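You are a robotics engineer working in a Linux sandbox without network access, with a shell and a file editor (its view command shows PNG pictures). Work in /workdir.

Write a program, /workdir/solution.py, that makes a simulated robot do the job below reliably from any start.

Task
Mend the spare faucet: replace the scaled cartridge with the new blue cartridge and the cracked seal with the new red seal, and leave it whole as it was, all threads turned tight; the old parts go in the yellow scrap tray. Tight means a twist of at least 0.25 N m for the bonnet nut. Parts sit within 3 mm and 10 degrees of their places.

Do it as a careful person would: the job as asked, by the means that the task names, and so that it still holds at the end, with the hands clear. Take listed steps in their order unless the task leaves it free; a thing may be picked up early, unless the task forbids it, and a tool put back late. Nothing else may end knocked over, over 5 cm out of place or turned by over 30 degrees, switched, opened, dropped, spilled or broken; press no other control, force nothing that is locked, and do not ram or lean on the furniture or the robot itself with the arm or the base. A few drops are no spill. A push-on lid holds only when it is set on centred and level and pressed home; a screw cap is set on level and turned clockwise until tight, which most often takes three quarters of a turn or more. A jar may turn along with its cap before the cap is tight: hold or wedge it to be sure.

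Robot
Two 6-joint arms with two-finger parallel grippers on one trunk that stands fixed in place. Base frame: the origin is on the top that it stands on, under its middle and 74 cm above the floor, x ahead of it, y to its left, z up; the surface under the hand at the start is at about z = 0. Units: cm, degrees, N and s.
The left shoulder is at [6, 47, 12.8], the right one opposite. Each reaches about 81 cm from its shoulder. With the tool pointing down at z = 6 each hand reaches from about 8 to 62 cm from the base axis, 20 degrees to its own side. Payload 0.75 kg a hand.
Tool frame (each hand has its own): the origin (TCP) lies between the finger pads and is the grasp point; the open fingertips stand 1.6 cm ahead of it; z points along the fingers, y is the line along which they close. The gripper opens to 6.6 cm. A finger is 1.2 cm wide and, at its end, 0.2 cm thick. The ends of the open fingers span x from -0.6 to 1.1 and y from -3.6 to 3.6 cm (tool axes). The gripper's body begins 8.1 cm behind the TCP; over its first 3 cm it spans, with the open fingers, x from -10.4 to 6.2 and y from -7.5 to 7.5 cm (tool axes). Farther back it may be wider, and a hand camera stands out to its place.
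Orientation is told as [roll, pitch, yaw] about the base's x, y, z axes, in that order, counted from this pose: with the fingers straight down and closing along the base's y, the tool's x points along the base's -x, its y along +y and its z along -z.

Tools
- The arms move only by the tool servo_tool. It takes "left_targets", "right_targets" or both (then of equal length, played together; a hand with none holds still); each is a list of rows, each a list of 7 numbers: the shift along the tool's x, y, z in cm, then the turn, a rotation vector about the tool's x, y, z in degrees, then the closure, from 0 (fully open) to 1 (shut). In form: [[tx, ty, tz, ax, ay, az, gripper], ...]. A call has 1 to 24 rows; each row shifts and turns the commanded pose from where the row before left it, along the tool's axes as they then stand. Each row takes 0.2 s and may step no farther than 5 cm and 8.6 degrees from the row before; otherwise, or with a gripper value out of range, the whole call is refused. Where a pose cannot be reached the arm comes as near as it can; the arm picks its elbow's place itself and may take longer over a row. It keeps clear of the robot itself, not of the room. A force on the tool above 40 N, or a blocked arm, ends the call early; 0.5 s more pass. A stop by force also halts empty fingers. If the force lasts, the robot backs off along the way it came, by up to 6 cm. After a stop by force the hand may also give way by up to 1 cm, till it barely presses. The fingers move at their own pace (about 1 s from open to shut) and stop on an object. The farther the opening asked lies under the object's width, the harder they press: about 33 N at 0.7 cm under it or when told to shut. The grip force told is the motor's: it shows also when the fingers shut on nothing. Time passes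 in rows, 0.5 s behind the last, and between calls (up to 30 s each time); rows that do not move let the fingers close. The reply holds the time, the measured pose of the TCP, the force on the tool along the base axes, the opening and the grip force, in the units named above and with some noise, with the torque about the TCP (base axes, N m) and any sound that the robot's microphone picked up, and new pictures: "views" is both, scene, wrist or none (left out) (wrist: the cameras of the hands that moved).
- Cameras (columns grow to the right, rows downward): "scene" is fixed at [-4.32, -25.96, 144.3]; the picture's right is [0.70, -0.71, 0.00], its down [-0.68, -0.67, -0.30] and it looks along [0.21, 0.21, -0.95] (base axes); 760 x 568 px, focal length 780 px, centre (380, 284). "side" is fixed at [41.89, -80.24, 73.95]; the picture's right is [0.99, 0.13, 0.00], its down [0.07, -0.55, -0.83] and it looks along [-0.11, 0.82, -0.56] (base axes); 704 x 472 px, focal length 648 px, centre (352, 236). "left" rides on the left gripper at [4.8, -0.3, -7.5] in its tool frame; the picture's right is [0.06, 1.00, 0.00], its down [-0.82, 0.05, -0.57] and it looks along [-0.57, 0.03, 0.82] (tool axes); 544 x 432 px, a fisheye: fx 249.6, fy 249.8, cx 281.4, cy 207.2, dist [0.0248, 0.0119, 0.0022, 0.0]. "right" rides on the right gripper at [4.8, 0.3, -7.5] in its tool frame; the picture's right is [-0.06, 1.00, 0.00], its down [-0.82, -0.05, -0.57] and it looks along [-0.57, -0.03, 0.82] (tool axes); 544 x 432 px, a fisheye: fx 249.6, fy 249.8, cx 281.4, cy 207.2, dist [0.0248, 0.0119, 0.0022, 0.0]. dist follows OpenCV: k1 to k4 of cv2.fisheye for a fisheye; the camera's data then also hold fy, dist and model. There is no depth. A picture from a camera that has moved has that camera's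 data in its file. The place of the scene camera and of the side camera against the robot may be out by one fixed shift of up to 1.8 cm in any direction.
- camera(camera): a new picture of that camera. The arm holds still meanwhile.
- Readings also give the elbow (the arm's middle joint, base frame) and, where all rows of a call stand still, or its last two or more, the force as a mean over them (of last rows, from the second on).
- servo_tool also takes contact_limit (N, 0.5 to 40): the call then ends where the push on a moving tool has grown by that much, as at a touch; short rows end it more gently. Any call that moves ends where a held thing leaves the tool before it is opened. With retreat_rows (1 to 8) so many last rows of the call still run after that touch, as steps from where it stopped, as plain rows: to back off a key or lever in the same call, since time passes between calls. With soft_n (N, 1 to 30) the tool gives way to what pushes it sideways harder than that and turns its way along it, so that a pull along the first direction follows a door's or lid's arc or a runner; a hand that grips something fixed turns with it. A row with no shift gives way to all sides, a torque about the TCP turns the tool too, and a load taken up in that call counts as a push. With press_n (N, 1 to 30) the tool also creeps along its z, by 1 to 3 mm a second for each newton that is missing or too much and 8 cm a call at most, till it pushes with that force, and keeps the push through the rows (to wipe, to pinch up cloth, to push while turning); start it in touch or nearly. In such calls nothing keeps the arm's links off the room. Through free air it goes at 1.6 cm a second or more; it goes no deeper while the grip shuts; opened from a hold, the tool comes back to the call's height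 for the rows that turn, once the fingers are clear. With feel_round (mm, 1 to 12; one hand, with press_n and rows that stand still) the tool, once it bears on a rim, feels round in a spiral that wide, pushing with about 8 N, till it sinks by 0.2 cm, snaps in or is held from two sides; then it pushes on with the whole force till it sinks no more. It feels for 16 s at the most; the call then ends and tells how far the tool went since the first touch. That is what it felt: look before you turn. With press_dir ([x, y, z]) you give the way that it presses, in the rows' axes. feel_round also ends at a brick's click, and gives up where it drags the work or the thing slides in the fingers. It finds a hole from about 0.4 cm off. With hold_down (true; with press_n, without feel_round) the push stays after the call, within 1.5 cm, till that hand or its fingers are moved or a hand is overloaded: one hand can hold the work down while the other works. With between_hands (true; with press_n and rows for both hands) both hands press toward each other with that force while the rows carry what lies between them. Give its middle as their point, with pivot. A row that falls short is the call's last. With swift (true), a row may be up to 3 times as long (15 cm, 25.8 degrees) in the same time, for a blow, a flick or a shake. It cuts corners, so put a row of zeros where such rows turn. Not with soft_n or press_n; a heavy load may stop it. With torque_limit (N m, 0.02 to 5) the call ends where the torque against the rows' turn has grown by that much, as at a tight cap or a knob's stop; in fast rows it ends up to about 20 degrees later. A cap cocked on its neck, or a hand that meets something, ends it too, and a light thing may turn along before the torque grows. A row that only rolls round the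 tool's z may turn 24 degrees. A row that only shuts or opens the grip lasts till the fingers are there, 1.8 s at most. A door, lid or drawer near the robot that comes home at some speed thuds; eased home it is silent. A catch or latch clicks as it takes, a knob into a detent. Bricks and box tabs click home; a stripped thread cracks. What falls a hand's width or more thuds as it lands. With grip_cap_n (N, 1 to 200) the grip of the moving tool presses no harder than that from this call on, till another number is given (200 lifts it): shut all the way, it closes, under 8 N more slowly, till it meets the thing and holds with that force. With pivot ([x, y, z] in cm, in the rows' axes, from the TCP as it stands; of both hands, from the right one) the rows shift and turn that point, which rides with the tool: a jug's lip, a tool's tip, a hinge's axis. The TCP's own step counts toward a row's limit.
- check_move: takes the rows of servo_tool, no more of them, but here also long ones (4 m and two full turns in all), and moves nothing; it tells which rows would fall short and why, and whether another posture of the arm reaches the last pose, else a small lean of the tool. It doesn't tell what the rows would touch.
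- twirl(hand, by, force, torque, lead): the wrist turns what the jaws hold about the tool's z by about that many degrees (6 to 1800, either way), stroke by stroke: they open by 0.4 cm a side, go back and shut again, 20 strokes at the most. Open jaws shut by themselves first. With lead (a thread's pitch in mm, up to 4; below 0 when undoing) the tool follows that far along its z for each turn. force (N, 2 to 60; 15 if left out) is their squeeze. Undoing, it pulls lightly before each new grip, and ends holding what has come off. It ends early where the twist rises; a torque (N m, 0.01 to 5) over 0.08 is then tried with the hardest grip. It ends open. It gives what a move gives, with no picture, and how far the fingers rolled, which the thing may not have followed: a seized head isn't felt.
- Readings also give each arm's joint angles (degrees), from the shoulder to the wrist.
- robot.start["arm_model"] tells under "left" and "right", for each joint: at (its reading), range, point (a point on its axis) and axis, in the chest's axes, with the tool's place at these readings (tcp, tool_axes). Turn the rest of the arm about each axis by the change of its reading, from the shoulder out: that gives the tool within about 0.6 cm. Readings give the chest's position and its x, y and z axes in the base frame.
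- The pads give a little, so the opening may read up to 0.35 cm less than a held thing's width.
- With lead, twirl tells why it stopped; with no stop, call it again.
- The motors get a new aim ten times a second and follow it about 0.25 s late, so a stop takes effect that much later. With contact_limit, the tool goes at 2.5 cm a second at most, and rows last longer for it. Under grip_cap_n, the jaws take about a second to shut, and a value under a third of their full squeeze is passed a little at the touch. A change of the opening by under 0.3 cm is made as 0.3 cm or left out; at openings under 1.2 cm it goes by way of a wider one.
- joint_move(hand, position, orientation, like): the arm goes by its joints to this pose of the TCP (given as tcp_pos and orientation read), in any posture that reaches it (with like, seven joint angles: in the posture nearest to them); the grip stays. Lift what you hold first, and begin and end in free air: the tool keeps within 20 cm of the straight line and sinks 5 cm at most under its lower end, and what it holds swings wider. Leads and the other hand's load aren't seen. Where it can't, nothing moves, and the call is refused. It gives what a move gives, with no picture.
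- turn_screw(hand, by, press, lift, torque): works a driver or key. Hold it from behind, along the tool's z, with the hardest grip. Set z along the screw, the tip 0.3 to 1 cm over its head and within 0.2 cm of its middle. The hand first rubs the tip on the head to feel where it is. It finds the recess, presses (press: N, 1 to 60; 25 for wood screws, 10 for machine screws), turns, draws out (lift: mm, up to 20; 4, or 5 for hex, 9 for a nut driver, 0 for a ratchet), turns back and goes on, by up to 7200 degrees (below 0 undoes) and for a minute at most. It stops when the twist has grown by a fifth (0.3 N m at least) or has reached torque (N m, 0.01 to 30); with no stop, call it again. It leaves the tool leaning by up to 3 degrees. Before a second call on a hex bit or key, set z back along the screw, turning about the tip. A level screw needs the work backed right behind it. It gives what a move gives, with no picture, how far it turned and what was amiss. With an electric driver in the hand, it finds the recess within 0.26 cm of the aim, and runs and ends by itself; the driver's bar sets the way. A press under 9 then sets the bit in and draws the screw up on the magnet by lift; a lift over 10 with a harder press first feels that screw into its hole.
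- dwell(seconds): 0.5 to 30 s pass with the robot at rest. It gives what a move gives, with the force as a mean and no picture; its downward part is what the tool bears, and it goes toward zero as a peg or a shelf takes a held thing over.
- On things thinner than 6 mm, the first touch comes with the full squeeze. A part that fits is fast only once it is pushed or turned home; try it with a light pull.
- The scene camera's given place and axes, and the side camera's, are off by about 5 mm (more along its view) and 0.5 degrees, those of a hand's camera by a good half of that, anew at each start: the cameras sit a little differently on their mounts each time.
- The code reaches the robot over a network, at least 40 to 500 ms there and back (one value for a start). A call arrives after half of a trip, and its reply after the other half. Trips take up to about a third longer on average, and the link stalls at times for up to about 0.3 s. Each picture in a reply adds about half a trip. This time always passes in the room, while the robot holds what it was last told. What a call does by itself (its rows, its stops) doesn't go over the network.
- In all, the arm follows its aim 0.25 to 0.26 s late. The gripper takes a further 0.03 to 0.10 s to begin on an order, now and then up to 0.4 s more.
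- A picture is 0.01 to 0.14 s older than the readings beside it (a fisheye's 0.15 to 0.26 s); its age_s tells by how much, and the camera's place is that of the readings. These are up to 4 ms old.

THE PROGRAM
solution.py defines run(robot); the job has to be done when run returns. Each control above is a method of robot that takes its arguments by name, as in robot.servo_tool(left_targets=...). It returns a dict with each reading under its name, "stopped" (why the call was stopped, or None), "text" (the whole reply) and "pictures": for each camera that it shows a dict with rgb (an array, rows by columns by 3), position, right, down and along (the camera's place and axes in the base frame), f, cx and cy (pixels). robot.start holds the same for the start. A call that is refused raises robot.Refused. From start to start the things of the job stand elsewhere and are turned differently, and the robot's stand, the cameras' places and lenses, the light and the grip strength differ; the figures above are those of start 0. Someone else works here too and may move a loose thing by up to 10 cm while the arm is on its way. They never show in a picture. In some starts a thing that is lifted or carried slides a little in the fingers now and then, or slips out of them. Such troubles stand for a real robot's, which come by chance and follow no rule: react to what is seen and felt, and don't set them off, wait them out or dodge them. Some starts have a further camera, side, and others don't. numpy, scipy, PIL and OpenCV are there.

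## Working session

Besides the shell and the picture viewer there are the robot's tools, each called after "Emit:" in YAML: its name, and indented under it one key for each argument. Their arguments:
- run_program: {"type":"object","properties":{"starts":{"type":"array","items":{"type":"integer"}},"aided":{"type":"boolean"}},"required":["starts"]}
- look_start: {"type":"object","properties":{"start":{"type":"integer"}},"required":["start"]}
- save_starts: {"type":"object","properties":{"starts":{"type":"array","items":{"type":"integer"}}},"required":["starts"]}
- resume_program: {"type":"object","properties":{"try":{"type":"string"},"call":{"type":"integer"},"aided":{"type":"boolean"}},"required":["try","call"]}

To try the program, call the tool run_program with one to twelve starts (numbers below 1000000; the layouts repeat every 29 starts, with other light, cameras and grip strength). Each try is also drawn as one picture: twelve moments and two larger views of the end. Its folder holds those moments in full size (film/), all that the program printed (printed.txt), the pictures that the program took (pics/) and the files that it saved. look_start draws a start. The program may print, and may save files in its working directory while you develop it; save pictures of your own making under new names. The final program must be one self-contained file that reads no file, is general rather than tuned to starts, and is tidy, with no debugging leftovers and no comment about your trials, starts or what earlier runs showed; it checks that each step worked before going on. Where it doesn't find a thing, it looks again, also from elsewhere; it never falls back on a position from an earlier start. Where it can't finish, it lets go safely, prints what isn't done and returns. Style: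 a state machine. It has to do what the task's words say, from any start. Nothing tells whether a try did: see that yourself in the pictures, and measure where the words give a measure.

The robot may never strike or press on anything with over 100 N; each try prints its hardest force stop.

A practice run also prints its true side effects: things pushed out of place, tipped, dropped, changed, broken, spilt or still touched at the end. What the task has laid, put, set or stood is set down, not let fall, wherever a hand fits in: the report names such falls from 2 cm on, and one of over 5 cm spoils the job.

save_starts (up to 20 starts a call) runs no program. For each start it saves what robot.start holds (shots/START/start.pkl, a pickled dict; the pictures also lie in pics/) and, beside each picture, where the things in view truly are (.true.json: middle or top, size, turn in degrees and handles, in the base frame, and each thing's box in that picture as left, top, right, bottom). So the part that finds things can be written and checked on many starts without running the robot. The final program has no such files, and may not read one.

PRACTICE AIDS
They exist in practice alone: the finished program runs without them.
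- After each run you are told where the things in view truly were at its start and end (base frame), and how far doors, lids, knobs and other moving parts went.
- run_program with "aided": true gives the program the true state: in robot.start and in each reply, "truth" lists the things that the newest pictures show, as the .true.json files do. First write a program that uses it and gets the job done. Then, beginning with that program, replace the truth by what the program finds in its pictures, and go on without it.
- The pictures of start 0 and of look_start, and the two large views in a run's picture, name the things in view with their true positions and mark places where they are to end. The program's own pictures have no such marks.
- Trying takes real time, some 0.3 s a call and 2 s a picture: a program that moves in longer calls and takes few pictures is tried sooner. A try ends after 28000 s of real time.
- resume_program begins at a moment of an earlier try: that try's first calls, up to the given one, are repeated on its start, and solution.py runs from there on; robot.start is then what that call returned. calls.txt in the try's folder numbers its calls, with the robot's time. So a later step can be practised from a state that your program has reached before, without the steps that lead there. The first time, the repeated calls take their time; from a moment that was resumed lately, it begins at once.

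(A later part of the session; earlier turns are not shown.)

```bash
cd /workdir; cat src/e_bench.py
```

```text
# ---------------------------------------------------------------- what is known about the things

PEGS = vec([-4, 24, 1.7], [-4, -24, 1.7])
TRAY_INSIDE = (-4.5, 4.5, -6.0, 6.0, 0.4)
PAD = vec(0.3, 0, 0.8)
PAD_EDGE = vec(0.94, 0, 0.77)
TIP = FINGER[1] * [1, 0, 1]


def blueness(red, green, blue):
    return (blue - np.maximum(red, 0.5 * (red + green))) / (blue + 30)


def redness(red, green, blue):
    return (red - green - np.abs(green - blue)) / (red + 30)


def inside(box, X, margin=0.0):
    return (np.minimum(X[..., 0] - box[0], box[1] - X[..., 0]) > margin) & (np.minimum(X[..., 1] - box[2], box[3] - X[..., 1]) > margin)


class Part:
    """A thing of the job. `where` is "faucet", "hand", "loose" or None while it is not found, and `pose` counts
    from the faucet, the tool or the work frame accordingly. The point `pad` of the tool takes it `hold` above its
    foot, where it is `width` wide. It must be centred over the faucet from the height `entry` down, has gone in
    when its foot is under `sunk`, and is home at `seat`. While it is held, `up` is that direction of its own which
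    is to point up when it is set down, and `detour` tells that it has to be, to be taken anew by a grasp in `wanted`."""

    def __init__(self, name, solid, width=0.0, hold=0.0, seat=0.0, sunk=0.0, entry=0.0, symmetry=0, new=False):
        self.name, self.solid, self.width, self.hold = name, solid, width, hold
        self.seat, self.sunk, self.entry, self.symmetry, self.new = seat, sunk, entry, symmetry, new
        self.pad, self.squeeze = (vec(0.45, 0, 1.3), 10) if solid is SEAL else (PAD, 200)
        self.tint = {SEAL: redness, CARTRIDGE: blueness}.get(solid)
        self.points = solid.edges[np.unique(np.round(solid.edges[:, :3] / 0.8), axis=0, return_index=True)[1], :3]
        self.height = solid.edges[:, 2].max()
        self.middle = UP * min(self.height / 2, 2.0)
        self.opening = min(2 * level_length(solid.edges[:, :3][solid.edges[:, 2] < 1]).max() + 1.4, FULL_OPEN)
        self.where, self.pose = (None, None) if new or not seat else ("faucet", upright(z=seat))
        self.up, self.detour, self.wanted = UP, False, []

    def bulk(self, carrier=upright()):
        return Solid(bulk=self.solid.bulk).moved(carrier @ self.pose)

    def stance(self, up=UP):
        """How it rests over the origin with about this direction of its own pointing up. The lever tips onto its handle."""
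        if abs(up[2]) < 0.7:
            R = rot_y(-90) @ rot_z(-bearing(up))
        else:
            R = rot_y(180 if up[2] < 0 else -11 * (self.solid is LEVER))
        return Pose(vec(*-(R @ self.middle)[:2], -(self.solid.edges[:, :3] @ R[2]).min()), R)

    def stances(self):
        """Upright, on its side and upside down, as far as it can rest so."""
        count = {NUT: 3, DOME: 3, CARTRIDGE: 2}.get(self.solid, 1)
        return [self.stance(up) for up in (UP, vec(1, 0, 0), -UP)[:count]]

    def grasp(self, heading, lean):
        """A tool pose in the part's own frame."""
        R = attitude(heading, lean)
        return Pose(UP * self.hold - R @ self.pad, R)

    def grip(self):
        """How far above its foot the jaws take it and how wide it is there: a lying cartridge by its body."""
        return (2.3, 3.05) if self.solid is CARTRIDGE and self.where == "loose" and self.pose.tilt > 45 else (self.hold, self.width)

    def level_grasps(self, leans):
        """The grasps with level jaws and these leans that suit the loose part as it rests now."""
        if 45 < self.pose.tilt < 135:
            headings = bearing(self.pose.R[:, 2]) + vec(0, 180)
        else:
            headings = self.pose.yaw + np.arange(0, 360, min(self.symmetry, 180) or 15)
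        point = self.pose.place(UP * self.grip()[0])
        turns = [attitude(heading, lean) for lean in leans for heading in headings]
        return [self.pose.inverse() @ Pose(point - R @ self.pad, R) for R in turns]

    def righting_grasps(self):
        """The grasps from which a quarter turn about the jaws' line brings a fallen part nearer to upright."""
        return [grasp for grasp in self.level_grasps((52, -38)) if grasp.R[2, 2] < 0 or self.pose.tilt > 135]


class Bench:
    """Keeps the places of the faucet and the parts, and finds them in views."""

    def __init__(self):
        self.faucet, self.nudge, self.snags = upright(), np.zeros(3), []
        self.lever = Part("lever", LEVER, 2.8, 1.3, 14.6, 15.3, 15.95, symmetry=360)
        self.dome = Part("dome", DOME, 5.2, 2.5, 9.9, 10.6, 13.0)
        self.nut = Part("bonnet nut", NUT, 4.4, 1.45, 10.3, 11.15, 11.4)
        self.old_seal = Part("cracked seal", SEAL, 2.9, 0.2, 12.27)
        self.old_cartridge = Part("scaled cartridge", CARTRIDGE, 0.9, 6.6, 8.45, symmetry=90)
        self.cartridge = Part("new cartridge", CARTRIDGE, 0.9, 6.6, 8.45, 8.85, 11.3, symmetry=90, new=True)
        self.seal = Part("new seal", SEAL, 2.9, 0.2, 12.27, 12.7, 13.4, new=True)
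        self.tray = Part("tray", TRAY, symmetry=180)
        self.parts = [self.lever, self.dome, self.nut, self.old_seal, self.old_cartridge, self.cartridge, self.seal, self.tray]

    def at(self, where, but=None):
        return [part for part in self.parts if part.where == where and part is not but]

    def axis(self):
        """The faucet's pose as the last close view showed it."""
        return self.faucet.plus(self.nudge)

    def pose_of(self, part):
        return self.axis() @ part.pose if part.where == "faucet" else part.pose

    def column(self):
        return sum((part.solid.moved(part.pose) for part in self.at("faucet")), BODY)

    def top(self):
        return self.column().edges[:, 2].max()

    def loose_bulk(self, but=None):
        return sum((part.bulk() for part in self.at("loose", but) if part is not self.tray), Solid())

    def faucet_bulk(self, but=None):
        body = Solid(bulk=BODY.bulk + [lambda X: (np.abs(X - [-1.5, 0, 2.2]) < [8.4, 7.4, 1.4]).all(-1)])
        return sum((part.bulk(self.axis()) for part in self.at("faucet", but)), body.moved(self.axis()))

    def obstacles(self, but=None):
        """Points on everything that stands up from the board."""
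        pegs = [peg + 0.6 * UP for peg in PEGS if not (but and but.where == "loose" and level_length(peg - but.pose.p) < 1.2)]
        points = [self.faucet.place(np.vstack([BODY.edges[::29, :3], SLAB_RIM[0][::2]])), *pegs, *self.snags]
        return np.vstack(points + [self.pose_of(part).place(part.points) for part in self.at("faucet", but) + self.at("loose", but)])

    def in_tray(self, p, margin=0.0):
        return self.tray.pose is not None and inside(TRAY_INSIDE, self.tray.pose.local(p), margin)

    def ground(self, p, part=None):
        """The height of what a part would stand on here."""
        if part is not self.tray and inside(SLAB, self.faucet.local(p)):
            return SLAB[4]
        if part is not self.tray and self.in_tray(p):
            return self.tray.pose.p[2] + TRAY_INSIDE[4]
        if part and part.solid is SEAL and level_length(PEGS - p).min() < 1.2:
            return PEGS[0, 2]
        return BOARD[4] * inside(BOARD, p)

    def side_spots(self, sign):
        """Places on one side of the faucet: on the board, and on the table in front of it."""
        spots = grid(np.arange(-9, 13.1, 1.5), sign * np.arange(10, 27.1, 1.4), [BOARD[4]])
        spots = [p for p in spots if not self.in_tray(p, -1) and not inside(SLAB, self.faucet.local(p))]
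        return spots + list(grid([-16, -19], sign * np.arange(10, 29, 3), [0]))

    def tray_spots(self):
        return list(self.tray.pose.place(grid(np.arange(-2, 2.1, 1.0), np.arange(-3.5, 3.6, 1.0), [TRAY_INSIDE[4]])))

    # ---- sighting things that are about where they were

    def sight_faucet(self, view, cover=Solid()):
        """Tells whether the faucet shows where the landmarks put it; else it is looked for all round."""
        pose, share = fit_solid(view, self.column(), self.faucet, doubt_of([0.15, 0.15, 0.12], [0.1, 0.1, 0.4]), cover)
        shift, slab_seen = pose.p - self.faucet.p, view.marks[1:].sum() > 20
        dbg("  faucet %.2f" % share, self.faucet.p[:2], "%.1f" % self.faucet.yaw, "shift", shift, truth_faucet())  # DEV
        if share > 0.33:
            self.nudge = shift * (0.5 if slab_seen else 1.0)
        elif not slab_seen:
            faucet, quality = find_slab(view, self.faucet)
            dbg("  SLAB search", faucet.p, faucet.yaw, quality)  # DEV
            if quality > 0.25:
                self.faucet, self.nudge = faucet, np.zeros(3)
            return False
        return True

    def sight_loose(self, view, part, slack=0.5):
        cover = self.loose_bulk(part) + self.faucet_bulk()
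        turn = vec(0.3, 0.3, 4.0) if part.pose.tilt < 5 else vec(1.5, 1.5, 4.0)
        pose, share = fit_solid(view, part.solid, part.pose, doubt_of([slack, slack, 0.2], turn), cover)
        dbg("  loose", part.name, "%.2f" % share, pose.p, "%.0f/%.0f" % (pose.yaw, pose.tilt), "moved", pose.p - part.pose.p, truth_part(part))  # DEV
        if share > 0.33:
            part.pose = pose
        return share > 0.33

    def sight_held(self, view, arm):
        part, tool = arm.held, arm.pose()
        doubt = doubt_of([0.12, 0.05, 0.12], [0.8, 2.0, 1.0], part.pose.p - part.pad)
        cover = Solid(bulk=self.faucet_bulk().bulk).moved(tool.inverse())
        pose, share = fit_solid(view.posed(arm.mount), part.solid, part.pose, doubt, cover)
        if share < 0.5:
            slid = fit_solid(view.posed(arm.mount), part.solid, part.pose, doubt * [4, 1, 4, 1, 5, 2], cover)
            pose, share = slid if slid[1] > share + 0.08 else (pose, share)
        dbg("  held", part.name, "%.2f" % share, (tool @ pose).p, "tilt %.1f" % (tool @ pose).tilt, "slid", pose.p - part.pose.p, truth_part(part))  # DEV
        if share > 0.28:
            part.pose = pose

    def sight_lug(self, view, pose):
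        """Seen from the side, how much more clearly a cartridge's lug shows along the pose's x than against it."""
        cover = self.faucet_bulk() + Solid(bulk=CARTRIDGE.bulk).moved(pose)
        doubt = doubt_of([0.02] * 3, [0.1, 0.1, 1.5])
        along, against = (scan_solid(view, LUG, pose @ upright(yaw=yaw), doubt, cover, 200)[1] for yaw in (0, 180))
        dbg("  lug %.2f %.2f yaw %.0f" % (along, against, pose.yaw), truth_part(self.cartridge))  # DEV
        return along - against

    def gauge(self, view, part, low, high, cover=Solid(), slack=1.0):
        """The height of a part's foot on the faucet's axis, and how well it shows there."""
        axis, cover = self.axis(), cover + self.faucet_bulk(part)
        doubt = doubt_of([0.06 * slack, 0.06 * slack, 0.2], [slack, slack, 1.5 * slack])
        fits = [fit_solid(view, part.solid, axis @ upright(z=z), doubt, cover) for z in np.arange(low, high + 0.3, 0.6)]
        pose, share = max(fits, key=lambda fit: fit[1])
        dbg("  gauge", part.name, "%.2f" % share, axis.local(pose.p), "tilt %.1f" % pose.tilt, truth_part(part))  # DEV
        return axis.local(pose.p)[2], share

    # ---- searching

    def tinted_spots(self, views, part):
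        """Where small patches of the part's colour show in the views, the clearest first."""
        xs, ys, window = np.arange(-32, 22, 0.4), np.arange(-72, 34, 0.4), np.ones((13, 13), np.uint8)
        cells, total = grid(xs, ys, [2.3]).reshape(len(xs), len(ys), 3), 0
        for view in views:
            tint = np.maximum(part.tint(*cv2.split(view.soft)) - 0.03, 0) * view.clear
            strength = sample(tint, view.project(cells))
            total = total + cv2.GaussianBlur(strength, (0, 0), 3.0) - 3 * cv2.GaussianBlur(strength, (0, 0), 12.0)
        peaks = (total == cv2.dilate(total, window)) & (total > 0.008) & inside((-32, BOARD[1] + 1, -48, 14), cells)
        dbg("  spots", part.name, np.sort(total[peaks])[::-1][:4], cells[peaks][np.argsort(-total[peaks])[:1]], truth_part(part))  # DEV
        return list(cells[peaks][np.argsort(-total[peaks])[:3]])

    def grounded(self, view, part, pose):
        """The pose, slid along the line of sight till the part rests on what is under it."""
        middle = pose.place(part.middle)
        rise = self.ground(middle, part) - pose.place(part.solid.edges[:, :3])[:, 2].min()
        return pose.plus((view.pose.p - middle) * rise / (view.pose.p - middle)[2])

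    def right_colour(self, view, part, pose):
        """Tells a new part from its old twin."""
        if part.tint is None:
            return True
        level = np.percentile(part.tint(*sample(view.soft, view.project(pose.place(part.points * [0.84, 0.84, 1]))).T), 75)
        return level > 0.03 if part.new else level < 0.15

    def search(self, view, part, centre, radius):
        """Tries the part all round a place, in each stance; returns the best pose and the share of its edges seen there."""
        cover, fits = self.loose_bulk(part) + self.faucet_bulk(), [(upright(*centre), 0.0)]
        spots = np.vstack([centre + grid(*[np.arange(-12, 12.1, 2.0)] * 2, [0]), PEGS])
        spots = [vec(p[0], p[1], self.ground(p, part)) for p in spots if level_length(p - centre) <= radius]
        for stance in part.stances():
            lying = 45 < stance.tilt < 135
            if lying and max(share for _, share in fits) > 0.55:
                continue
            poses = [upright(*p, yaw) @ stance for p in spots for yaw in range(0, 360 if lying else part.symmetry or 1, 15)]
            poses = [pose for pose in poses if not any(test(pose.place(part.points)).any() for test in cover.bulk)]
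            scans = [scan_solid(view, part.solid, pose, doubt_of([0.9, 0.9, 0.2], [0.3, 0.3, 6.0]), cover, 400) for pose in poses]
            best = [pose for pose, _ in sorted(scans, key=lambda scan: -scan[1]) if self.right_colour(view, part, pose)][:6]
            doubt = doubt_of([0.3, 0.3, 0.2], [0.3, 0.3, 5.0])
            fits += [fit_solid(view, part.solid, self.grounded(view, part, pose), doubt, cover) for pose in best]
            dbg("  SEARCH", part.name, radius, round(stance.tilt), *["%.2f %s %.0f" % (s, p.p, p.yaw) for p, s in sorted(fits[-len(best):], key=lambda f: -f[1])[:2]], truth_part(part))  # DEV
        return max(fits, key=lambda fit: fit[1])

    def search_tray(self, view):
        """Looks for the tray by its colour and where it last was; tells whether it shows."""
        tray, (pose, quality) = self.tray, find_tray(view)
        guesses = [pose, pose @ upright(yaw=90)] * int(quality > 0.3) + ([tray.pose] if tray.pose else [])
        doubt, cover = doubt_of([0.8, 0.8, 0.1], [0.3, 0.3, 5.0]), self.loose_bulk() + self.faucet_bulk()
        fits = [fit_solid(view, TRAY, guess.at_height(self.ground(guess.p, tray)), doubt, cover) for guess in guesses]
        dbg("  TRAY %.2f" % quality, *["%.2f %s %.0f" % (s, p.p, p.yaw) for p, s in fits], truth_part(tray))  # DEV
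        pose, share = max(fits, key=lambda fit: fit[1], default=(None, 0.0))
        if share > 0.42:
            tray.where, tray.pose = "loose", pose
        return share > 0.42
```

```bash
cd /workdir; cat src/d_arm.py; cat dev_head.py dev_tail.py lg.py
```

```text
# ---------------------------------------------------------------- one arm

FINGERTIPS = grid([-0.2, 0.9], [-4.0, 4.0], [1.6])
HAND_CORNERS = vec([0.5, -6.0, -0.9], [0.5, 6.0, -0.9], [6.4, 0, -7.0], [-10.4, 0, -8.1])
HAND_BODY = grid([-10.4, 6.2], [-7.5, 7.5], [-8.1, -20])


def falls_short(text):
    return any(float(cm) > 1.0 or float(turn) > 3 for cm, turn in re.findall(r"short by ([\d.]+) cm and ([\d.]+) deg", text))


class Arm:
    """Moves one hand in the work frame. It keeps an estimate of how the true pose differs from
    the one read (an offset for each joint and one for the shoulder), renewed by the pictures."""
    FRICTION = np.radians([0.15, 0.7, 0.35, 0.22, 0.2, 0.3])
    PLAY = np.radians([0.2, 0.3, 0.3, 0.7, 0.7, 1.2])
    INWARD = 75  # how far the shoulder may swing toward the trunk

    def __init__(self, robot, side, frame, bench):
        self.robot, self.side, self.frame, self.bench = robot, side, frame, bench
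        self.kin = Kinematics(robot.start, side)
        self.sign = 1 if side == "left" else -1
        self.easy = self.kin.limits + np.radians([4, -4])
        self.easy[0, 1], self.easy[2, 0], self.easy[4, 0] = np.radians([self.INWARD + 1, 15, 5])
        self.error = np.zeros(9)
        self.doubt = np.diag(np.r_[np.radians([1.0, 0.7, 0.7, 2.5, 2.5, 2.5]), 2.0, 2.0, 0.5] ** 2)
        self.strain = np.zeros(6)
        self.closure, self.held, self.held_width, self.heard = 0.0, None, 0.0, ""
        self.mounts = []
        self._read(robot.start)
        self.seen_at = self.q

    def _read(self, reply):
        self.reply = reply
        rough = np.radians(reply[self.side + "_joint angles"])[Kinematics.JOINTS]
        self.q = self.kin.inverse(read_pose(reply, self.side), rough)[0]
        self.width = reply[self.side + "_width"]

    def pose(self, q=None):
        return self.frame.inverse() @ self.kin.forward((self.q if q is None else q) + self.error[:6])[0].plus(self.error[6:])

    def jacobian(self):
        J = self.kin.forward(self.q + self.error[:6])[1]
        return np.vstack([self.frame.R.T @ J[:3], self.frame.R.T @ J[3:]])

    def solve(self, pose, near):
        q, miss = self.kin.inverse((self.frame @ pose).plus(-self.error[6:]), near + self.error[:6])
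        return q - self.error[:6], miss

    def shoulder(self):
        return self.frame.local(self.kin.points[1] + self.error[6:])

    def outward(self, p):
        """The heading from the shoulder to a point."""
        return bearing(p - self.shoulder())

    def rolled(self):
        """The wrist's roll, counted anticlockwise from above."""
        return self.sign * np.degrees(self.q[5])

    def twist(self, pose):
        """About how far the wrist is rolled in a pose."""
        return wrap(pose.yaw - self.outward(pose.back(20).p))

    def posture(self, pose):
        """Joint angles for a pose, with the elbow up and the wrist bent down, and by how much they miss it."""
        q = self.kin.home.copy()
        q[0] = self.kin.axes[0, 2] * np.radians(self.outward(pose.back(20).p) + self.frame.yaw)
        q[5] = self.sign * np.radians(self.twist(pose))
        return self.solve(pose, q)

    def reaches(self, pose, spare=4):
        """Tells whether the arm takes the pose with so many degrees to spare in each joint."""
        q, miss = self.posture(pose)
        return miss < 0.05 and np.degrees(np.minimum(q - self.easy[:, 0], self.easy[:, 1] - q).min()) > spare

    def eased(self, pose):
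        """The pose, leaned outward if the arm needs that to reach it."""
        across = rot_z(self.outward(pose.p)) @ vec(0, -1, 0)
        leaned = (Pose(pose.p, rot(np.radians(lean) * across) @ pose.R) for lean in (0, 7, 14, 22, 30))
        return next(filter(self.reaches, leaned), pose)

    def may_pass(self, poses):
        """Tells whether the joints can follow through these poses and the robot lets them."""
        try:
            self.path(poses, 4.0)
        except Trouble:
            return False
        last, q, rows = self.kin.forward(self.q)[0], self.q, []
        for pose in poses:
            q = self.solve(pose, q)[0]
            step = last.inverse() @ self.kin.forward(q)[0]
            rows.append([float(v) for v in (*step.p, *np.degrees(rot_vector(step.R)), self.closure)])
            last = last @ step
        text = self.robot.check_move(**{self.side + "_targets": rows})["text"]
        NCALL[0] += 1; dbg("  check", poses[-1].p, text[:300])  # DEV
        return not falls_short(text)

    # ---- moving

    def send(self, rows, **options):
        """One call of the servo; tells whether it ran to its end."""
        rows = [[float(v) for v in row] for row in rows]
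        self._read(self.robot.servo_tool(**{self.side + "_targets": rows}, **options))
        logged(self, rows, options)  # DEV
        self.heard += " ".join(line for line in self.reply["text"].splitlines() if line.startswith("heard"))
        part, stopped = self.held, self.reply["stopped"] or ""
        if part and (self.width < 0.6 * self.held_width or "left the tool" in stopped):
            part.pose, part.where, self.held = self.pose() @ part.pose, None, None
            raise Trouble("the %s slipped from the hand" % part.name)
        return not stopped and not falls_short(self.reply["text"])

    def still(self, count):
        return [[0] * 6 + [self.closure]] * count

    def path(self, poses, step):
        """Joint angles along straight lines through the poses, one set for each row."""
        last, q, joints = self.pose(), self.q, []
        for pose in poses:
            change = pose.change_from(last)
            count = int(np.ceil(max(np.linalg.norm(change[:3]) / step, np.degrees(np.linalg.norm(change[3:])) / 7.5, 1)))
            for t in np.arange(1, count + 1) / count:
                q, miss = self.solve(last.changed(t * change), q)
                joints.append(q)
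            beyond = np.abs(q - self.kin.limits.mean(1)) > np.ptp(self.kin.limits, axis=1) / 2
            if miss > 1.0 or beyond.any() or q[0] > max(np.radians(self.INWARD), self.q[0] + 0.01):
                raise Trouble("the %s hand does not reach %s" % (self.side, np.round(pose.p, 1)))
            last = pose
        return joints

    def follow(self, joints, look=False, touching=False, **options):
        """Runs through joint angles, aiming past each by what the joint's friction holds back.
        With `touching`, what it falls short by is taken as strain that the next move undoes."""
        aim, rows, last = self.kin.forward(self.q + self.strain)[0], [], self.q
        lead = np.clip(self.strain, -self.FRICTION, self.FRICTION)
        for q in joints:
            moving = np.abs(q - last) > np.radians(0.04)
            lead, last = np.where(moving, np.sign(q - last) * self.FRICTION, lead), np.where(moving, q, last)
            step = aim.inverse() @ self.kin.forward(last + lead)[0]
            turn, aim = rot_vector(step.R), aim @ step
            parts = int(max(np.linalg.norm(step.p) / 4.95, np.degrees(np.linalg.norm(turn)) / 8.55)) + 1
            rows += [[*step.p @ rot(turn * k / parts) / parts, *np.degrees(turn / parts), self.closure] for k in range(parts)]
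        rows += self.still(2 * look)
        self.strain = np.zeros(6)
        for k in range(0, len(rows), 24):
            if not self.send(rows[k:k + 24], **options, **({"views": "wrist"} if look and k + 24 >= len(rows) else {})):
                return False
        strain = last + lead - self.q
        self.strain = strain if touching else np.clip(strain, -self.FRICTION, self.FRICTION)
        return True

    def move(self, *poses, step=4.0, look=False):
        """Goes through the poses; with `look` it returns a view from the last one."""
        for _ in range(2):
            if self.follow(self.path(poses, step), look):
                return self.look(self.reply["pictures"][self.side]) if look else None
            if "left the tool" not in (self.reply["stopped"] or ""):
                break
        raise Trouble("the %s hand was held up on its way" % self.side)

    def route(self, goal):
        """Poses that lead up over all that stands in the way, across with the joints turning evenly, and down."""
        now, things = self.pose(), self.bench.obstacles()
        load = np.vstack([FINGERTIPS, HAND_CORNERS] + ([self.held.pose.place(self.held.points)] if self.held else []))
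        way = np.vstack([np.linspace(now.p, goal.p, 8)] + [self.pose(q).p for q in np.linspace(self.q, self.posture(goal)[0], 12)])
        top = things[level_length(things[:, None] - way).min(1) < 13, 2].max(initial=6) + 0.8

        def lifted(pose):
            height = top - (load @ pose.R[2]).min()
            return self.eased(pose.at_height(height)) if height > pose.p[2] + 0.2 else pose

        first, last = lifted(now), lifted(goal)
        start, end = self.solve(first, self.q)[0], self.posture(last)[0]
        count = int((np.degrees(np.abs(end - start)) / [20, 30, 30, 40, 40, 60]).max()) + 1
        across = [lifted(self.pose(q)) for q in np.linspace(start, end, count + 1)[1:-1]]
        return [first] * (first is not now) + across + [last] * (last is not goal) + [goal]

    def travel(self, goal, look=False):
        return self.move(*self.route(goal), look=look)

    def rest(self):
        """Withdraws to the arm's own side."""
        now = self.frame @ self.pose()
        if now.p[1] * self.sign < 38 or now.p[2] < 22:
            self.travel(self.frame.inverse() @ Pose(vec(24, 42 * self.sign, 26), attitude(0)))

    def settle(self, pose, tolerance=0.07, depth=0.15, tries=4):
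        """Corrects the pose by small steps, sparing the shoulder, which sticks most."""
        scale = vec(tolerance, tolerance, depth, *np.radians([1.0, 1.0, 1.2]))
        for _ in range(tries):
            miss, J = pose.change_from(self.pose()) / scale, self.jacobian() / scale[:, None]
            dbg("  settle", miss[:3] * scale[:3], np.degrees(miss[3:] * scale[3:]))  # DEV
            if np.abs(miss).max() <= 1:
                break
            step = np.linalg.lstsq(J * [1, 0, 1, 1, 1, 1], miss, rcond=None)[0]
            if not self.follow([self.q + (step if np.abs(J @ step - miss).max() < 0.6 else np.linalg.solve(J, miss))]):
                raise Trouble("the %s hand was held up" % self.side)

    def nod(self, rise, **options):
        """Rises or sinks by the shoulder alone. At the faucet's height that keeps the hand truest to its line."""
        step = np.eye(6)[1] * rise / self.jacobian()[2, 1]
        self.follow([self.q + t * step for t in np.linspace(0, 1, 2 + int(abs(rise) / 0.3))[1:]], **options)

    def sink(self, pose, stride=0.9):
        """Goes down to the pose in short stages, or till something holds the hand up; returns how far it stays above."""
        for _ in range(14):
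            before = self.pose().p[2]
            stage = max(pose.p[2], before - stride)
            if before - stage < 0.08:
                break
            self.follow(self.path([pose.at_height(stage)], 0.35), touching=True, contact_limit=22)
            dbg("  sink", pose.at_height(stage).p - self.pose().p)  # DEV
            if before - self.pose().p[2] < 0.4 * (before - stage):
                break
        if np.any(np.abs(self.strain) > 1.3 * self.FRICTION):
            self.follow([self.q])
        return self.pose().p[2] - pose.p[2]

    def press(self, force, **options):
        self.send(self.still(7), press_n=force, press_dir=[float(v) for v in -UP @ self.pose().R], **options)
        self.strain = np.zeros(6)

    def grip(self, width, **options):
        self.closure = float(np.clip(1 - width / FULL_OPEN, 0, 1))
        self.send(self.still(1), **options)
        return self.width

    def roll(self, angle, pace=23.9, look=False, **options):
        """Rolls the wrist to an angle; tells whether it got there."""
        turn = self.rolled() - angle
        count = int(abs(turn) / pace) + 1
        rows = [[0, 0, 0, 0, 0, turn / count, self.closure]] * count + self.still(2 * look)
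        shown = {"views": "wrist"} if look else {}
        return all(self.send(rows[k:k + 24], **options, **shown) for k in range(0, len(rows), 24))

    # ---- seeing

    def look(self, picture=None):
        """A view posed in the work frame, whose landmarks have renewed the arm's error and the faucet's place."""
        if picture is None:
            reply = self.robot.camera(camera=self.side)
            logged_picture(self, reply)  # DEV
            picture = reply["pictures"][self.side]
        view = View(picture)
        given = read_pose(self.reply, self.side).inverse() @ view.pose
        if self.held is None and len(self.mounts) < 7 and self.width > 3:
            position, quality = fit_mount(view.posed(given), self.width)
            self.mounts += [position] * int(quality > 0.3 or not self.mounts)
            self.mount = Pose(np.median(self.mounts, 0), given.R)
            dbg("  mount", self.side, position, round(quality, 2), self.width)  # DEV
        view.mask_hand(self.mount, self.width)
        travel = np.abs(self.q - self.seen_at)
        drift = np.r_[0.6 * np.minimum(travel, self.PLAY) + np.radians(0.03), [0.01 + 0.05 * travel[:3].max()] * 3]
        self.doubt, self.seen_at = self.doubt + np.diag(drift ** 2), self.q
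        view.pose = self.pose() @ self.mount
        view.marks = self._use_landmarks(view) if view.pose.p[2] > 14 else np.zeros(3)
        view.pose = self.pose() @ self.mount
        logged_look(self, view, picture)  # DEV
        return view

    def _use_landmarks(self, view):
        J, hand = self.jacobian(), self.pose()
        A = np.block([[J[:3] + np.cross(J[3:].T, view.pose.p - hand.p).T, self.frame.R.T], [J[3:], np.zeros((3, 3))]])
        spread = A @ self.doubt @ A.T
        cover = self.bench.loose_bulk() + (self.held.bulk(hand) if self.held else Solid())
        camera, faucet, told, marks = fit_landmarks(view, spread, self.bench.faucet, cover)
        change = camera.change_from(view.pose)
        surprise = change @ np.linalg.solve(spread + np.diag(np.r_[[0.1] * 3, np.radians([0.3] * 3)] ** 2), change)
        dbg("  marks", self.side, marks, "change", change[:3], np.degrees(change[3:]), "surprise %.1f" % surprise)  # DEV
        if marks.sum() < 30:
            return np.zeros(3)
        if surprise > 25:
            self.doubt = self.doubt + np.diag(np.r_[self.PLAY, 0.1, 0.1, 0.1] ** 2)
            return np.zeros(3)
        self.error = self.error + self.doubt @ A.T @ np.linalg.solve(spread, change)
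        self.doubt = np.linalg.inv(np.linalg.inv(self.doubt) + A.T @ told @ A)
        if marks[1:].sum() > 20:
            self.bench.faucet = faucet
        return marks
import pickle, time, traceback, sys, os, builtins  # DEV
LOG, DBG, NCALL, TRUE, FRAME = [], [], [0], {}, [np.zeros(3)]  # DEV
np.set_printoptions(precision=2, suppress=True, linewidth=220)  # DEV
START = int(os.getcwd().split("start")[-1].split("_")[0]) if "runs" in os.getcwd() else 0  # DEV
def dbg(*a):  # DEV
    if not DBG: DBG.append(open("dbg.txt", "w") if "runs" in os.getcwd() else sys.stdout)  # DEV
    builtins.print(*a, file=DBG[0], flush=True)  # DEV
def learn(r):  # DEV
    things = [t for t in r.get("truth") or [] if "centre" in t]  # DEV
    if not TRUE and things: FRAME[0] = np.array([*[t for t in things if t["name"] == "faucet dome"][0]["centre"][:2], 0.0])  # DEV
    for t in TRUE.values(): t["new"] = False  # DEV
    for t in things: TRUE[t["name"]] = dict(t, c=np.array(t["centre"]) - FRAME[0], new=True)  # DEV
def truth_faucet():  # DEV
    b = TRUE.get("spare faucet body")  # DEV
    return "T %s %d" % ((b["c"] + rot_z(b["yaw"] + 90) @ [1.5, 0, 0])[:2], b["yaw"] + 90) if b else ""  # DEV
def truth_part(part):  # DEV
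    key = {"new cartridge": "blue cart", "new seal": "red seal"}.get(part.name, part.name)  # DEV
    for n, t in TRUE.items():  # DEV
        if key in n:  # DEV
            p = t["c"] - rot_z(t["yaw"] + 90) @ [0.15 * ("cart" in n) - 3.15 * ("lever" in n), 0, 0]; p[2] = t["foot_top_z"][0]  # DEV
            return "T%s %s %d/%d" % ("" if t["new"] else "(old)", p, wrap(t["yaw"] + 90), t["tilt"])  # DEV
    return ""  # DEV
def logged(arm, rows, options):  # DEV
    r = arm.reply; NCALL[0] += 1  # DEV
    if r.get("pictures"): learn(r)  # DEV
    LOG.append(("call", arm.side, rows, options, {k: v for k, v in r.items() if k != "pictures"}, tuple(arm.pose())))  # DEV
    text = [l[:170] for l in r["text"].split("\n") if ("out of reach" in l or not l.startswith(("left_", "right_", "chest", "t:", "stops so far", "left joints", "right joints")))]  # DEV
    if text: dbg("   TEXT #%d" % NCALL[0], text)  # DEV
def logged_picture(arm, r):  # DEV
    NCALL[0] += 1; learn(r); return r  # DEV
def logged_look(arm, view, picture):  # DEV
    b = arm.bench  # DEV
    LOG.append(("look", arm.side, picture, dict(n=NCALL[0], t=arm.reply["t"], w=arm.width, camera=tuple(view.pose), mount=tuple(arm.mount), faucet=tuple(b.faucet), marks=view.marks, truth=copy.deepcopy(TRUE), parts={p.name: (p.where, p.pose and tuple(p.pose)) for p in b.parts})))  # DEV
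def note(tag, arm):  # DEV
    pose = arm.pose(); r = arm.reply; s = arm.side  # DEV
    dbg("==", tag, "t", r["t"], "#%d" % NCALL[0], s[0], pose.p, "h%d l%d" % (pose.yaw, 180 - pose.tilt), "w", arm.width, "F", r[s + "_wrist_force"], r[s + "_ft_torque"][2])  # DEV
    LOG.append(("note", tag))  # DEV
def dump(robot):  # DEV
    pickle.dump((robot.start, LOG), open("log.pkl", "wb"))  # DEV
def entered(job, state):
    dbg("######", state, job.visits[state], "t", max([h.reply["t"] for h in job.hands.values()], default=0), "#%d" % NCALL[0])
    LOG.append(("note", "state " + state))
_run = run
def run(robot):
    learn(robot.start)
    try:
        _run(robot)
    except Exception:
        dbg(traceback.format_exc()); print(traceback.format_exc()[-200:])
    dump(robot)
"""loader for the new log format"""
import pickle, numpy as np, sys
np.set_printoptions(precision=2, suppress=True, linewidth=220)
def load(run):
    return pickle.load(open(f"/workdir/runs/{run}/log.pkl","rb"))
def section(log, name, nth=1):
    out, on, k = [], False, 0
    for e in log:
        if e[0]=="note" and e[1].startswith("state "):
            on = False
            if e[1]=="state "+name:
                k += 1; on = (k==nth or nth==0)
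        if on: out.append(e)
    return out
def looks(log):
    state=""
    for e in log:
        if e[0]=="note" and e[1].startswith("state "): state=e[1][6:]
        if e[0]=="look": yield state, e[1], e[2], e[3]
def sheet(items, cols=3, scale=1.0, name="pics/m.png"):
    import cv2
    ims=[]
    for tag,rgb in items:
        im=cv2.resize(np.ascontiguousarray(np.asarray(rgb,np.uint8)[...,::-1]),None,fx=scale,fy=scale,interpolation=cv2.INTER_AREA if scale<1 else cv2.INTER_CUBIC)
        cv2.putText(im,tag,(3,14),0,0.45,(255,0,255),1); ims.append(im)
    while len(ims)%cols: ims.append(np.zeros_like(ims[0]))
    cv2.imwrite("/workdir/"+name,np.vstack([np.hstack(ims[k:k+cols]) for k in range(0,len(ims),cols)]))
def bench_at(info):
    import lib
    b=lib.Bench(); b.faucet=lib.Pose(*info["faucet"])
    for p in b.parts:
        w,pose=info["parts"][p.name]; p.where,p.pose=w,(lib.Pose(*pose) if pose else None)
    return b
def view_at(pic,info):
    import lib
    v=lib.View(pic); v.mask_hand(lib.Pose(*info["mount"]),info["w"]); v.pose=lib.Pose(*info["camera"]); v.marks=info["marks"]; return v
```

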